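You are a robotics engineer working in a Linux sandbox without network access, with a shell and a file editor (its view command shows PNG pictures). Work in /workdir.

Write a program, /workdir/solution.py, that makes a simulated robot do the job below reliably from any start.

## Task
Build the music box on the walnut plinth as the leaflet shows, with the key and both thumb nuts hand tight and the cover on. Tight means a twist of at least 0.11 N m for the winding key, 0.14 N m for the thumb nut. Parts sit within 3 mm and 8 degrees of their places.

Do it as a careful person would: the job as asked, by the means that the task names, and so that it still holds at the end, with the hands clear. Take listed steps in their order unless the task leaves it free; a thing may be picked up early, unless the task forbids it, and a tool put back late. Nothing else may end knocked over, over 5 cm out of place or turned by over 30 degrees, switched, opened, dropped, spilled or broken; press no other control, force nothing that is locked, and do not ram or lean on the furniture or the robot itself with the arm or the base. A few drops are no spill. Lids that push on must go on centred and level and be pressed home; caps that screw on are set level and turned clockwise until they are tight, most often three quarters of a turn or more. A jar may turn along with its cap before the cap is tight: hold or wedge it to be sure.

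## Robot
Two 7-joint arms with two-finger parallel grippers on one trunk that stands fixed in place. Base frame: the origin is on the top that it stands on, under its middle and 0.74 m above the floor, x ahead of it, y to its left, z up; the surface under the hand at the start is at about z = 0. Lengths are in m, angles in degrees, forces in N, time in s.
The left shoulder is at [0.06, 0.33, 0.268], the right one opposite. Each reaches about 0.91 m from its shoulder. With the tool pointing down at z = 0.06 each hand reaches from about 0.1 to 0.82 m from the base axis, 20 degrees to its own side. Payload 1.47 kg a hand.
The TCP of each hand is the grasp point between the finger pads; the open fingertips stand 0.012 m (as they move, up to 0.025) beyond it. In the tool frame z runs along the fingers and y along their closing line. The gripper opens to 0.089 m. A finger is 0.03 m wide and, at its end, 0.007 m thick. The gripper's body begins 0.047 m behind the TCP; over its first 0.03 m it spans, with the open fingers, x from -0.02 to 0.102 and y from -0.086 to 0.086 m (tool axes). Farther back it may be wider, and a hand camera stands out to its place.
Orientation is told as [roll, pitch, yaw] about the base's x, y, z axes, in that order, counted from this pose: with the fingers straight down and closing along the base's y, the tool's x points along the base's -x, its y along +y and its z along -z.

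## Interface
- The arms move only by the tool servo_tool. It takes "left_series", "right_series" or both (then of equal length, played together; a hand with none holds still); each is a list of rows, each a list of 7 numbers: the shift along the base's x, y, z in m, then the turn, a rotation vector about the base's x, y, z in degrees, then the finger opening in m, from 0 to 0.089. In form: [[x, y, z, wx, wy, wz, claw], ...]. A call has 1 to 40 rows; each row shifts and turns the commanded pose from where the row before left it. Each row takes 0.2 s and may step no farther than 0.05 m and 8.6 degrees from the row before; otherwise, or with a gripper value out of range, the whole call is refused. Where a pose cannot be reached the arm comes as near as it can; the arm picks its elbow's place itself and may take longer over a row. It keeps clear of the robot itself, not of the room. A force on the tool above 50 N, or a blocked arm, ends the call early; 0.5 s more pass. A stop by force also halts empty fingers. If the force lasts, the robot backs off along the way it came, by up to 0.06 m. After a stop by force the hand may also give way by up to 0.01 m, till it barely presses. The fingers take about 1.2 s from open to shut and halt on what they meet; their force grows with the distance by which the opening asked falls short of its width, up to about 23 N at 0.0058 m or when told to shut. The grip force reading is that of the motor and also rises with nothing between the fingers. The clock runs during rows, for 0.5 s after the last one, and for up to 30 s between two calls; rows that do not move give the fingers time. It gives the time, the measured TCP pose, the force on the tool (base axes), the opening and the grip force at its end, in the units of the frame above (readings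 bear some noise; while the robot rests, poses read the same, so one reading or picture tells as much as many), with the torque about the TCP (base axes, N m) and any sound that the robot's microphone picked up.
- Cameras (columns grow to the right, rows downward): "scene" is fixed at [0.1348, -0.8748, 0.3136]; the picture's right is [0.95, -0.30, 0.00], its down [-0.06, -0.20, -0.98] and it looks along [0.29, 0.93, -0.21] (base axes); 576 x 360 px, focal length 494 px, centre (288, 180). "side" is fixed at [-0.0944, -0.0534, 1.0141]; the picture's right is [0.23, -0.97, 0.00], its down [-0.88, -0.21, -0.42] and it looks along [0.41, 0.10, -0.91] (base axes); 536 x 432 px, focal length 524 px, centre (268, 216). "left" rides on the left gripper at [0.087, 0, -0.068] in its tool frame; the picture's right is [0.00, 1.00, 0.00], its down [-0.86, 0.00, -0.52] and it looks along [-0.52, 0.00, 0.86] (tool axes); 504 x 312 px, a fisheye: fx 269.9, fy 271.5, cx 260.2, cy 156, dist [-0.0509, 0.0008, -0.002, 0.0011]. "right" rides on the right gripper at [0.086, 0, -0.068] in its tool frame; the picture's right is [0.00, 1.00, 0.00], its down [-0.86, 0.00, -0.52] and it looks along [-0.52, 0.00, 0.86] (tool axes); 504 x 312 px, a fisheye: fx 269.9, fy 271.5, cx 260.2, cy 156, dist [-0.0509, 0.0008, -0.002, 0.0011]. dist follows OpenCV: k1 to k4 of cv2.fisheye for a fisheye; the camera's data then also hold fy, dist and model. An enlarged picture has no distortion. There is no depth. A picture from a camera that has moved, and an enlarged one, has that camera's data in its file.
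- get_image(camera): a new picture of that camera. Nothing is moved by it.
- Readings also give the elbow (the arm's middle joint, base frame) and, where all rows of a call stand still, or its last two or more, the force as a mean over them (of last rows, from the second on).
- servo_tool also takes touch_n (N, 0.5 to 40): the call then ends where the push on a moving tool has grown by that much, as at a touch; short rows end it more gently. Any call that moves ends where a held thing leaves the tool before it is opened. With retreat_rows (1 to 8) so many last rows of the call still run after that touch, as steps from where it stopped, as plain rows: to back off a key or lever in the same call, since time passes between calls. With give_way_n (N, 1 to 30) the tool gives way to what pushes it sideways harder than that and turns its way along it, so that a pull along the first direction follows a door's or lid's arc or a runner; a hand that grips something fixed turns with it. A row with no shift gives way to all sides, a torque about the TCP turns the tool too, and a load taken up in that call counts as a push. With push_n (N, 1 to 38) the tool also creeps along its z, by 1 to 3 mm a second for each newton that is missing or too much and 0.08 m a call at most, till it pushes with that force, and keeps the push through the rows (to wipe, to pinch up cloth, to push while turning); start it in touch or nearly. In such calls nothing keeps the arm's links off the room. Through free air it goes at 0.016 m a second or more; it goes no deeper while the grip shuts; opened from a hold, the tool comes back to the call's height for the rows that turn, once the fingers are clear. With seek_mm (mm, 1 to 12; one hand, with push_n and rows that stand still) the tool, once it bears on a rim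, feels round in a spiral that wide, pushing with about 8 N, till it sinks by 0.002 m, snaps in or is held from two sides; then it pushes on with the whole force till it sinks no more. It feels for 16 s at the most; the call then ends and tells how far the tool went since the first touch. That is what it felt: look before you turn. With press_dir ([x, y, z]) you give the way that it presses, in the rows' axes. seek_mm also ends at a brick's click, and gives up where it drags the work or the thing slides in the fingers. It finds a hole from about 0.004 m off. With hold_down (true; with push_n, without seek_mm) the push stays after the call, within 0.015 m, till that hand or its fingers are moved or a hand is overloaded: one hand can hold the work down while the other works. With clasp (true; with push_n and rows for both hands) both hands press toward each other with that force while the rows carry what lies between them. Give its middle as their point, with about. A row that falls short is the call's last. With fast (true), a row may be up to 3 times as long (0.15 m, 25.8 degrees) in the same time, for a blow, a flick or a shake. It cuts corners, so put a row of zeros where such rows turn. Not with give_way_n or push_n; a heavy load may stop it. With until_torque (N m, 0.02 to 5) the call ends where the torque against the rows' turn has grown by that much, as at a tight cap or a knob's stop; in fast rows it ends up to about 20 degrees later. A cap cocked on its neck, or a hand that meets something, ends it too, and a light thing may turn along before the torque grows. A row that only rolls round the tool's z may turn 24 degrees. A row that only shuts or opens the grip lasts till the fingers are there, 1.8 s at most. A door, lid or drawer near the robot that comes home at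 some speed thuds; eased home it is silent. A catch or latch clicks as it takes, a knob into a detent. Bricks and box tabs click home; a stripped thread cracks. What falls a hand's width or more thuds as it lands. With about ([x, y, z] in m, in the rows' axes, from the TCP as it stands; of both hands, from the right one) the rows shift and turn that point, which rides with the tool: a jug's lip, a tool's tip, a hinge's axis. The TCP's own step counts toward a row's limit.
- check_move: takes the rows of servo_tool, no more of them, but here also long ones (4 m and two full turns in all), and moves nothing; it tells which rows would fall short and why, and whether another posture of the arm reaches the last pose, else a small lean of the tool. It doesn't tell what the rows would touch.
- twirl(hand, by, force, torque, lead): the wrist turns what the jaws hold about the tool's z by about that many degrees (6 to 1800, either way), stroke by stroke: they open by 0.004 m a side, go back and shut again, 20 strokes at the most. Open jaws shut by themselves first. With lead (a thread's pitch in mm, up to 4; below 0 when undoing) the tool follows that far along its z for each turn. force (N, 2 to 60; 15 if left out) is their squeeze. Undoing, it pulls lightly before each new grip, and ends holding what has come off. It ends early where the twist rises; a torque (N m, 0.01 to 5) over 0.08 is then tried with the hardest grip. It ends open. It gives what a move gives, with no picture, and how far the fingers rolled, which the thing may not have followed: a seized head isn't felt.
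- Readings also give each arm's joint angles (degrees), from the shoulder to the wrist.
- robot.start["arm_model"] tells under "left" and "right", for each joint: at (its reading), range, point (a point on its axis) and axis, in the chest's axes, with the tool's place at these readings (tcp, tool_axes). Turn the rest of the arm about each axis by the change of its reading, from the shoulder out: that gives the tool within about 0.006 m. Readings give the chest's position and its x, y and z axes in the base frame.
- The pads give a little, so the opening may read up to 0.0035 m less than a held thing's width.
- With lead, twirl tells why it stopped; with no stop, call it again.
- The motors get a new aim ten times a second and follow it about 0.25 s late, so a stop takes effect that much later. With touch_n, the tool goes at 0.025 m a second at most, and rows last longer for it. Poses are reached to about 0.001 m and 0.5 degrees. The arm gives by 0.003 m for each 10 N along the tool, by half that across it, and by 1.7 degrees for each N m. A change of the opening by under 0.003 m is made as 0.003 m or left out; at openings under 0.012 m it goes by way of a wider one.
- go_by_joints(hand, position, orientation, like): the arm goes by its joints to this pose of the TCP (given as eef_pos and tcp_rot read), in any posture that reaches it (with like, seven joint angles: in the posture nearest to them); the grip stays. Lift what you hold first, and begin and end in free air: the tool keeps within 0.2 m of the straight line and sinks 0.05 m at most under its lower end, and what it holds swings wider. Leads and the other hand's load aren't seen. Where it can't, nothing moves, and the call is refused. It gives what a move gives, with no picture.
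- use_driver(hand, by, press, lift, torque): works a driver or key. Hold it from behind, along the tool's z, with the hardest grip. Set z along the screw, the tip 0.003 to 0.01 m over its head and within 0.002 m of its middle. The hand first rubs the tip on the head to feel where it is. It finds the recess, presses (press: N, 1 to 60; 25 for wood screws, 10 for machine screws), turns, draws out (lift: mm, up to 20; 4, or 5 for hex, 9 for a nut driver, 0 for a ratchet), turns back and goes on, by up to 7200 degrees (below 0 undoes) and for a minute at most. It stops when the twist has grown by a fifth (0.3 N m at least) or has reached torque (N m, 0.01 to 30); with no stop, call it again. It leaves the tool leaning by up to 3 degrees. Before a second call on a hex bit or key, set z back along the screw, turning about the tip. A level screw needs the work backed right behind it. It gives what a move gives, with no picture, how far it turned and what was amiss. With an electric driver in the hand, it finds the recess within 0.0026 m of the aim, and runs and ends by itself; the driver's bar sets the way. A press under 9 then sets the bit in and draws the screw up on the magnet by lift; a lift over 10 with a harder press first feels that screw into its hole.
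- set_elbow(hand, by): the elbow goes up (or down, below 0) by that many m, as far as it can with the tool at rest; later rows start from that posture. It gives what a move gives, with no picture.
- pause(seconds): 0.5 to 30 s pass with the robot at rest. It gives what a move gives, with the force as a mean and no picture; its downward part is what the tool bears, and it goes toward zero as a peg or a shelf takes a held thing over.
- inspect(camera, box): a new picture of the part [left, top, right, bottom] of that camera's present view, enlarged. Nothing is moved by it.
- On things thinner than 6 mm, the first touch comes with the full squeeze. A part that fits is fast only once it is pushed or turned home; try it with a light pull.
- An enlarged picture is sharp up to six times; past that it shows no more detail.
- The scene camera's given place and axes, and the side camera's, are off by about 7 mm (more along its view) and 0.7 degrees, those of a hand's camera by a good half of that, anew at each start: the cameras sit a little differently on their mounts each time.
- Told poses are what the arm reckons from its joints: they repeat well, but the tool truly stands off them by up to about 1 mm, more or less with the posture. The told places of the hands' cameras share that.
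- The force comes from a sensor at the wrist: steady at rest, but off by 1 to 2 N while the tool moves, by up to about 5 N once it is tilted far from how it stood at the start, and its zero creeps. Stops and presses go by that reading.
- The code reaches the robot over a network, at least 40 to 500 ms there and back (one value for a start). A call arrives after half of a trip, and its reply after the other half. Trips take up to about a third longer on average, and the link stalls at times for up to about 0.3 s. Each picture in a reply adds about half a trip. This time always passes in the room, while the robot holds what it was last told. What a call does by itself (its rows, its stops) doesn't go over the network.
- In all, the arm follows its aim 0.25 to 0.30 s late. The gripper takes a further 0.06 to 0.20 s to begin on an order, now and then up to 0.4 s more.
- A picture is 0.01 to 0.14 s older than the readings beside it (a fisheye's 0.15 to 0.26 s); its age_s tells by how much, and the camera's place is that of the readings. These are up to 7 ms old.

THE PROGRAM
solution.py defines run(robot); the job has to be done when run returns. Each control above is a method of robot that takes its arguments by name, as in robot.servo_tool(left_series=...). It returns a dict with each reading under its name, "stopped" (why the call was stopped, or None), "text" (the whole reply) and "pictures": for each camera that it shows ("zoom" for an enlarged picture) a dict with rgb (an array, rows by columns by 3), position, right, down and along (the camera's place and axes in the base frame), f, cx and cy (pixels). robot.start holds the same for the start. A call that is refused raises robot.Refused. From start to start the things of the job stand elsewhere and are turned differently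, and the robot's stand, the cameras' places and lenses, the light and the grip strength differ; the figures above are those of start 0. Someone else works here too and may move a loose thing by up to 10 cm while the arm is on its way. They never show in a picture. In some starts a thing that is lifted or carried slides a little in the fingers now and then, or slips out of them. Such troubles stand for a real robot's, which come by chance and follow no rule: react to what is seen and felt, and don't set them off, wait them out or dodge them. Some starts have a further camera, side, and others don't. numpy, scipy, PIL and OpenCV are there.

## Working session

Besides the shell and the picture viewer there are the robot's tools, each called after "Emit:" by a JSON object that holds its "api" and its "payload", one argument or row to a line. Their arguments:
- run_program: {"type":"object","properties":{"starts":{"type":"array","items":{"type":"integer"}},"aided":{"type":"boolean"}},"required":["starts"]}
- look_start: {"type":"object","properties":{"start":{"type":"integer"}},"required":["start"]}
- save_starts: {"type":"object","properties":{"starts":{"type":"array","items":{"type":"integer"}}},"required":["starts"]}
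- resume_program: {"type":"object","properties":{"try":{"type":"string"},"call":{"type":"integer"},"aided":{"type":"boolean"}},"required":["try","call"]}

Start 0 reads:
time_s: 0.0
left_eef_pos: [0.4207, 0.1925, 0.2595]
left_tcp_rot: [0.0, 0.0, 0.0]
left_force: [0.0, 0.0, 0.0]
left_wrist_torque: [0.0, 0.0, 0.0]
left_grip_width: 0.0889
left_grasp_force: 0.0
left_joint angles: [38.1, -17.9, -15.5, 129.3, -5.1, 68.1, -154.7]
left_elbow: [0.036, 0.3672, 0.5622]
right_eef_pos: [0.4404, -0.1411, 0.2637]
right_tcp_rot: [0.0, 0.0, 0.0]
right_force: [0.0, 0.0, 0.0]
right_wrist_torque: [0.0, 0.0, 0.0]
right_grip_width: 0.0889
right_grasp_force: 0.1
right_joint angles: [83.5, -16.5, -51.6, 121.2, -13.7, 69.9, -142.2]
right_elbow: [0.095, -0.3859, 0.5581]
chest position: [0.0001, 0.0, 0.2682]
chest axes: [[1.0, -0.0002, 0.0], [0.0002, 1.0, 0.0], [0.0, 0.0, 1.0]]
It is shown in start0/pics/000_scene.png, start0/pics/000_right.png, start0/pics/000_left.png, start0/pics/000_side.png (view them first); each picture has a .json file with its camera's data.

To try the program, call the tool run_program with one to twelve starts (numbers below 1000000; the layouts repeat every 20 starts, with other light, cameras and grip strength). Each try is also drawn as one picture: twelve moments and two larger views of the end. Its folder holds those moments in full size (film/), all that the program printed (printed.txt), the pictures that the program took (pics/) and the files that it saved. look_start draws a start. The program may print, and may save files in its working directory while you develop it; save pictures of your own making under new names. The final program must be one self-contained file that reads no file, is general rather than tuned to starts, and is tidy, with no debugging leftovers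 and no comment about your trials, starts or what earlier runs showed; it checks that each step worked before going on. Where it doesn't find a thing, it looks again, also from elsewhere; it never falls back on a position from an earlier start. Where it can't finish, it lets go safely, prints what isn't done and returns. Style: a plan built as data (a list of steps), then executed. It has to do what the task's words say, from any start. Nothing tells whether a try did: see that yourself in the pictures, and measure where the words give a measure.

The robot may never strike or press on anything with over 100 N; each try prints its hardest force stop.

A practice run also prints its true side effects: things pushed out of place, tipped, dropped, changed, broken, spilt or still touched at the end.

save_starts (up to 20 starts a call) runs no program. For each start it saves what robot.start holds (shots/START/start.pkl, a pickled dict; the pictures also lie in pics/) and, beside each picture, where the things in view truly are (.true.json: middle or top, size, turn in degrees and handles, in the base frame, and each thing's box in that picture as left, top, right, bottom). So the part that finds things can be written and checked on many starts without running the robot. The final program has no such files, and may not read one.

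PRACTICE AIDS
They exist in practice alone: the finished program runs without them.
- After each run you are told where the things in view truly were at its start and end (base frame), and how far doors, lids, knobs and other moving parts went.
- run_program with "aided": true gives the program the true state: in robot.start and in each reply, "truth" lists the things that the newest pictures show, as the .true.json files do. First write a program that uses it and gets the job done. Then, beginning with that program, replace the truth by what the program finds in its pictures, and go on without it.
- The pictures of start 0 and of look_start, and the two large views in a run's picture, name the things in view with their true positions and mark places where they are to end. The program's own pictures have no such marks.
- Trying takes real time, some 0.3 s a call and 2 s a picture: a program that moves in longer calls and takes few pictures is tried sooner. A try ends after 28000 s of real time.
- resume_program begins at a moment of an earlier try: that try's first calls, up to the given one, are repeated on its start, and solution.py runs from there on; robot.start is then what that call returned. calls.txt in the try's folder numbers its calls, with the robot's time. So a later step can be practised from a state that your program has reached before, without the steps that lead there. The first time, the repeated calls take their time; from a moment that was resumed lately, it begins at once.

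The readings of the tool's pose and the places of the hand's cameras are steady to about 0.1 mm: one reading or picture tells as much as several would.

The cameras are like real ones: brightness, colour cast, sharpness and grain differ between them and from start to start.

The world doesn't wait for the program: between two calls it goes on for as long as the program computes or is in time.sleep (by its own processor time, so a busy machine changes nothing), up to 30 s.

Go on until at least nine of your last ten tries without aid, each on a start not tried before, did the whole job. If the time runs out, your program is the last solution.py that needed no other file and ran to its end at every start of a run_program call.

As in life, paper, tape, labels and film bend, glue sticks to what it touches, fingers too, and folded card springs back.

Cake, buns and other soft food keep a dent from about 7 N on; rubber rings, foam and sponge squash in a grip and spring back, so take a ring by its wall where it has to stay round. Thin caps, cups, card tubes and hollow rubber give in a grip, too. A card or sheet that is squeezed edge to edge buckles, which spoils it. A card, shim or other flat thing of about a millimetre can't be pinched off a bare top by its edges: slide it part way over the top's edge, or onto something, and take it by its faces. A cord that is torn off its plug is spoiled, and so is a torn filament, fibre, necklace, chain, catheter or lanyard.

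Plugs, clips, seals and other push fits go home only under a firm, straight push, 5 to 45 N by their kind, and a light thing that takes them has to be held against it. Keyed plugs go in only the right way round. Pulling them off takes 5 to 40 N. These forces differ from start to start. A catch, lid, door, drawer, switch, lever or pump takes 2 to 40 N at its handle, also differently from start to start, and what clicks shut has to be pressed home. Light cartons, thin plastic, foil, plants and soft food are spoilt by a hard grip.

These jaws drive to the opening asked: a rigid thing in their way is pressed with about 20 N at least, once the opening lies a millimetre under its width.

```bash
cd /workdir; ls -laR . | head -100; nproc; free -g; python3 -c "import numpy, scipy, cv2, PIL; print(numpy.__version__, scipy.__version__, cv2.__version__, PIL.__version__)"; python3 --version; pip list 2>/dev/null
```

```text
.:
total 16
drwxr-xr-x  4 agent agent 4096 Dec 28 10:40 .
drwxr-xr-x 22 root  root  4096 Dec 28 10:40 ..
drwxr-xr-x  2 agent agent 4096 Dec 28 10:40 pics
drwxr-xr-x  3 agent agent 4096 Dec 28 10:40 start0

./pics:
total 8
drwxr-xr-x 2 agent agent 4096 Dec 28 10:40 .
drwxr-xr-x 4 agent agent 4096 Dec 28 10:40 ..

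./start0:
total 12
drwxr-xr-x 3 agent agent 4096 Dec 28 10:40 .
drwxr-xr-x 4 agent agent 4096 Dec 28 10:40 ..
drwxr-xr-x 2 agent agent 4096 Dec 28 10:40 pics

./start0/pics:
total 1260
drwxr-xr-x 2 agent agent   4096 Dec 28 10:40 .
drwxr-xr-x 3 agent agent   4096 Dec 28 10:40 ..
-rw-r--r-- 1 agent agent    272 Jan  1  1970 000_left.json
-rw-r--r-- 1 agent agent 265905 Jan  1  1970 000_left.png
-rw-r--r-- 1 agent agent    271 Jan  1  1970 000_right.json
-rw-r--r-- 1 agent agent 263550 Jan  1  1970 000_right.png
-rw-r--r-- 1 agent agent    198 Jan  1  1970 000_scene.json
-rw-r--r-- 1 agent agent 349021 Jan  1  1970 000_scene.png
-rw-r--r-- 1 agent agent    199 Jan  1  1970 000_side.json
-rw-r--r-- 1 agent agent 377864 Jan  1  1970 000_side.png
2
               total        used        free      shared  buff/cache   available
Mem:               3           0           3           0           0           3
Swap:              0           0           0
2.3.5 1.16.1 4.12.0 12.3.0
Python 3.13.15
```

View /workdir/start0/pics/000_scene.png

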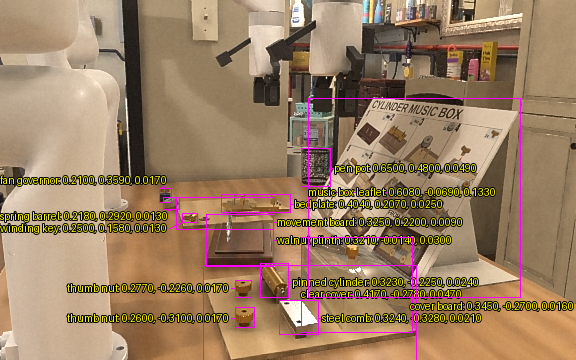

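View /workdir/start0/pics/000_right.png

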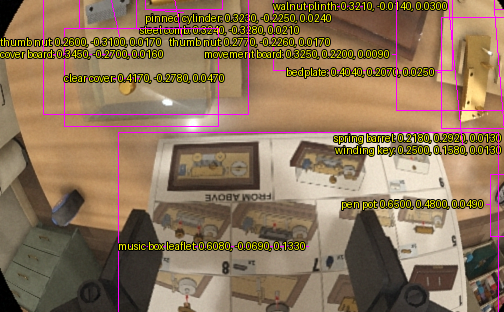

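View /workdir/start0/pics/000_left.png

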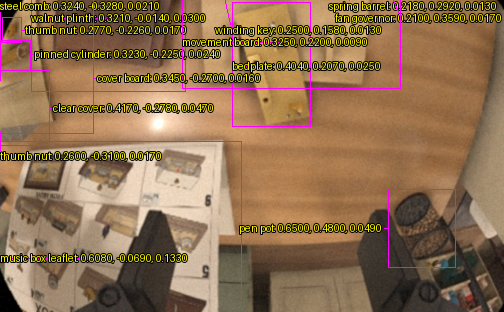

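View /workdir/start0/pics/000_side.png

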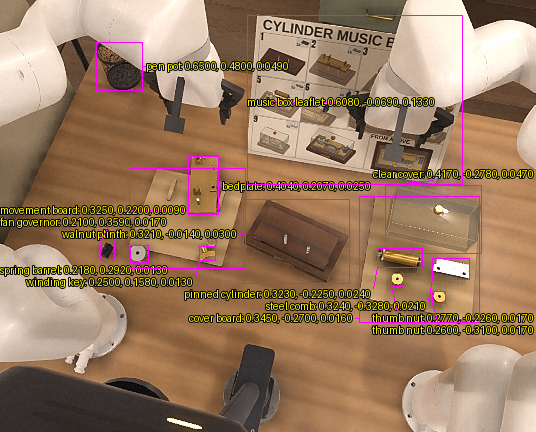

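Emit:
{"api": "save_starts", "payload": {
  "starts": [0,1,2,3,4,5,6,7,8,9,10,11,12,13,14,15,16,17,18,19]
}}

```text
shots/0: start.pkl, pics/000_scene.true.json, pics/000_right.true.json, pics/000_left.true.json, pics/000_side.true.json
shots/1: start.pkl, pics/000_scene.true.json, pics/000_right.true.json, pics/000_left.true.json, pics/000_side.true.json
shots/2: start.pkl, pics/000_scene.true.json, pics/000_right.true.json, pics/000_left.true.json, pics/000_side.true.json
shots/3: start.pkl, pics/000_scene.true.json, pics/000_right.true.json, pics/000_left.true.json, pics/000_side.true.json
shots/4: start.pkl, pics/000_scene.true.json, pics/000_right.true.json, pics/000_left.true.json, pics/000_side.true.json
shots/5: start.pkl, pics/000_scene.true.json, pics/000_right.true.json, pics/000_left.true.json, pics/000_side.true.json
shots/6: start.pkl, pics/000_scene.true.json, pics/000_right.true.json, pics/000_left.true.json, pics/000_side.true.json
shots/7: start.pkl, pics/000_scene.true.json, pics/000_right.true.json, pics/000_left.true.json, pics/000_side.true.json
shots/8: start.pkl, pics/000_scene.true.json, pics/000_right.true.json, pics/000_left.true.json, pics/000_side.true.json
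shots/9: start.pkl, pics/000_scene.true.json, pics/000_right.true.json, pics/000_left.true.json, pics/000_side.true.json
shots/10: start.pkl, pics/000_scene.true.json, pics/000_right.true.json, pics/000_left.true.json, pics/000_side.true.json
shots/11: start.pkl, pics/000_scene.true.json, pics/000_right.true.json, pics/000_left.true.json, pics/000_side.true.json
shots/12: start.pkl, pics/000_scene.true.json, pics/000_right.true.json, pics/000_left.true.json, pics/000_side.true.json
shots/13: start.pkl, pics/000_scene.true.json, pics/000_right.true.json, pics/000_left.true.json, pics/000_side.true.json
shots/14: start.pkl, pics/000_scene.true.json, pics/000_right.true.json, pics/000_left.true.json, pics/000_side.true.json
shots/15: start.pkl, pics/000_scene.true.json, pics/000_right.true.json, pics/000_left.true.json, pics/000_side.true.json
shots/16: start.pkl, pics/000_scene.true.json, pics/000_right.true.json, pics/000_left.true.json, pics/000_side.true.json
shots/17: start.pkl, pics/000_scene.true.json, pics/000_right.true.json, pics/000_left.true.json, pics/000_side.true.json
shots/18: start.pkl, pics/000_scene.true.json, pics/000_right.true.json, pics/000_left.true.json, pics/000_side.true.json
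shots/19: start.pkl, pics/000_scene.true.json, pics/000_right.true.json, pics/000_left.true.json, pics/000_side.true.json
```

```bash
cd /workdir; cat start0/pics/*.json; ls -R shots | head -40; cat shots/0/pics/*side.true.json
```

```text
{"position": [0.3343, 0.1925, 0.3278], "right": [-0.0002, 1.0, 0.0006], "down": [0.8556, -0.0001, 0.5176], "along": [0.5176, 0.0007, -0.8556], "f": 269.9, "cx": 260.2, "cy": 156.0, "fy": 271.5, "dist": [-0.0509, 0.0008, -0.002, 0.0011], "model": "fisheye", "age_s": 0.227}{"position": [0.3534, -0.1414, 0.332], "right": [-0.0005, 1.0, 0.0002], "down": [0.8558, 0.0004, 0.5174], "along": [0.5174, 0.0004, -0.8558], "f": 269.9, "cx": 260.2, "cy": 156.0, "fy": 271.5, "dist": [-0.0509, 0.0008, -0.002, 0.0011], "model": "fisheye", "age_s": 0.172}{"position": [0.1348, -0.8748, 0.3136], "right": [0.9541, -0.2996, 0.0], "down": [-0.0631, -0.201, -0.9775], "along": [0.2929, 0.9326, -0.2107], "f": 494.5, "cx": 288.0, "cy": 180.0, "age_s": 0.017}{"position": [-0.0944, -0.0534, 1.0141], "right": [0.2266, -0.974, 0.0], "down": [-0.8822, -0.2053, -0.4239], "along": [0.4128, 0.0961, -0.9057], "f": 523.6, "cx": 268.0, "cy": 216.0, "age_s": 0.037}shots:
0
1
10
11
12
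13
14
15
16
17
18
19
2
3
4
5
6
7
8
9

shots/0:
pics
start.pkl

shots/0/pics:
000_left.json
000_left.png
000_left.true.json
000_right.json
000_right.png
000_right.true.json
000_scene.json
000_scene.png
000_scene.true.json
000_side.json
000_side.png
000_side.true.json

{"time_s": 0.0, "things": [{"name": "walnut plinth", "centre": [0.321, -0.014, 0.03], "size": [0.19, 0.11, 0.06], "yaw": -104.0, "tilt": 0, "foot_top_z": [0.0, 0.06], "box": [243, 199, 349, 283]}, {"name": "bedplate", "centre": [0.404, 0.207, 0.025], "size": [0.15, 0.058, 0.03], "yaw": 14.0, "tilt": 7, "foot_top_z": [0.0, 0.051], "box": [188, 156, 218, 214]}, {"name": "spring barrel", "centre": [0.218, 0.292, 0.013], "size": [0.033, 0.031, 0.016], "yaw": 134.0, "tilt": 18, "foot_top_z": [-0.002, 0.027], "box": [130, 245, 148, 262]}, {"name": "pinned cylinder", "centre": [0.323, -0.225, 0.024], "size": [0.088, 0.022, 0.022], "yaw": -90.0, "tilt": 0, "foot_top_z": [0.013, 0.035], "box": [377, 248, 422, 267]}, {"name": "fan governor", "centre": [0.21, 0.359, 0.017], "size": [0.014, 0.026, 0.034], "yaw": 83.0, "tilt": 0, "foot_top_z": [0.0, 0.034], "box": [100, 241, 114, 259]}, {"name": "steel comb", "centre": [0.324, -0.328, 0.021], "size": [0.07, 0.028, 0.01], "yaw": -90.0, "tilt": 0, "foot_top_z": [0.016, 0.026], "box": [432, 258, 469, 279]}, {"name": "clear cover", "centre": [0.417, -0.278, 0.047], "size": [0.17, 0.09, 0.077], "yaw": 89.0, "tilt": 0, "foot_top_z": [0.008, 0.085], "box": [385, 185, 481, 253]}, {"name": "winding key", "centre": [0.25, 0.158, 0.013], "size": [0.034, 0.012, 0.023], "yaw": -56.0, "tilt": 106, "foot_top_z": [0.004, 0.022], "box": [199, 246, 215, 260]}, {"name": "thumb nut", "centre": [0.277, -0.226, 0.017], "size": [0.022, 0.022, 0.018], "yaw": 29.0, "tilt": 0, "foot_top_z": [0.008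, 0.026], "box": [391, 273, 403, 286]}, {"name": "thumb nut", "centre": [0.26, -0.31, 0.017], "size": [0.022, 0.022, 0.018], "yaw": -90.0, "tilt": 0, "foot_top_z": [0.008, 0.026], "box": [432, 291, 445, 303]}, {"name": "music box leaflet", "centre": [0.608, -0.069, 0.133], "size": [0.42, 0.193, 0.265], "yaw": -88.0, "tilt": 0, "foot_top_z": [0.0, 0.265], "box": [247, 15, 462, 184]}, {"name": "movement board", "centre": [0.325, 0.22, 0.009], "size": [0.2, 0.19, 0.017], "yaw": -90.0, "tilt": 0, "foot_top_z": [0.0, 0.017], "box": [129, 168, 245, 268]}, {"name": "cover board", "centre": [0.345, -0.27, 0.016], "size": [0.22, 0.23, 0.031], "yaw": -90.0, "tilt": 0, "foot_top_z": [0.0, 0.031], "box": [359, 196, 479, 322]}, {"name": "pen pot", "centre": [0.65, 0.48, 0.049], "size": [0.08, 0.08, 0.098], "yaw": -70.0, "tilt": 0, "foot_top_z": [0.0, 0.098], "box": [96, 42, 142, 90]}]}
```

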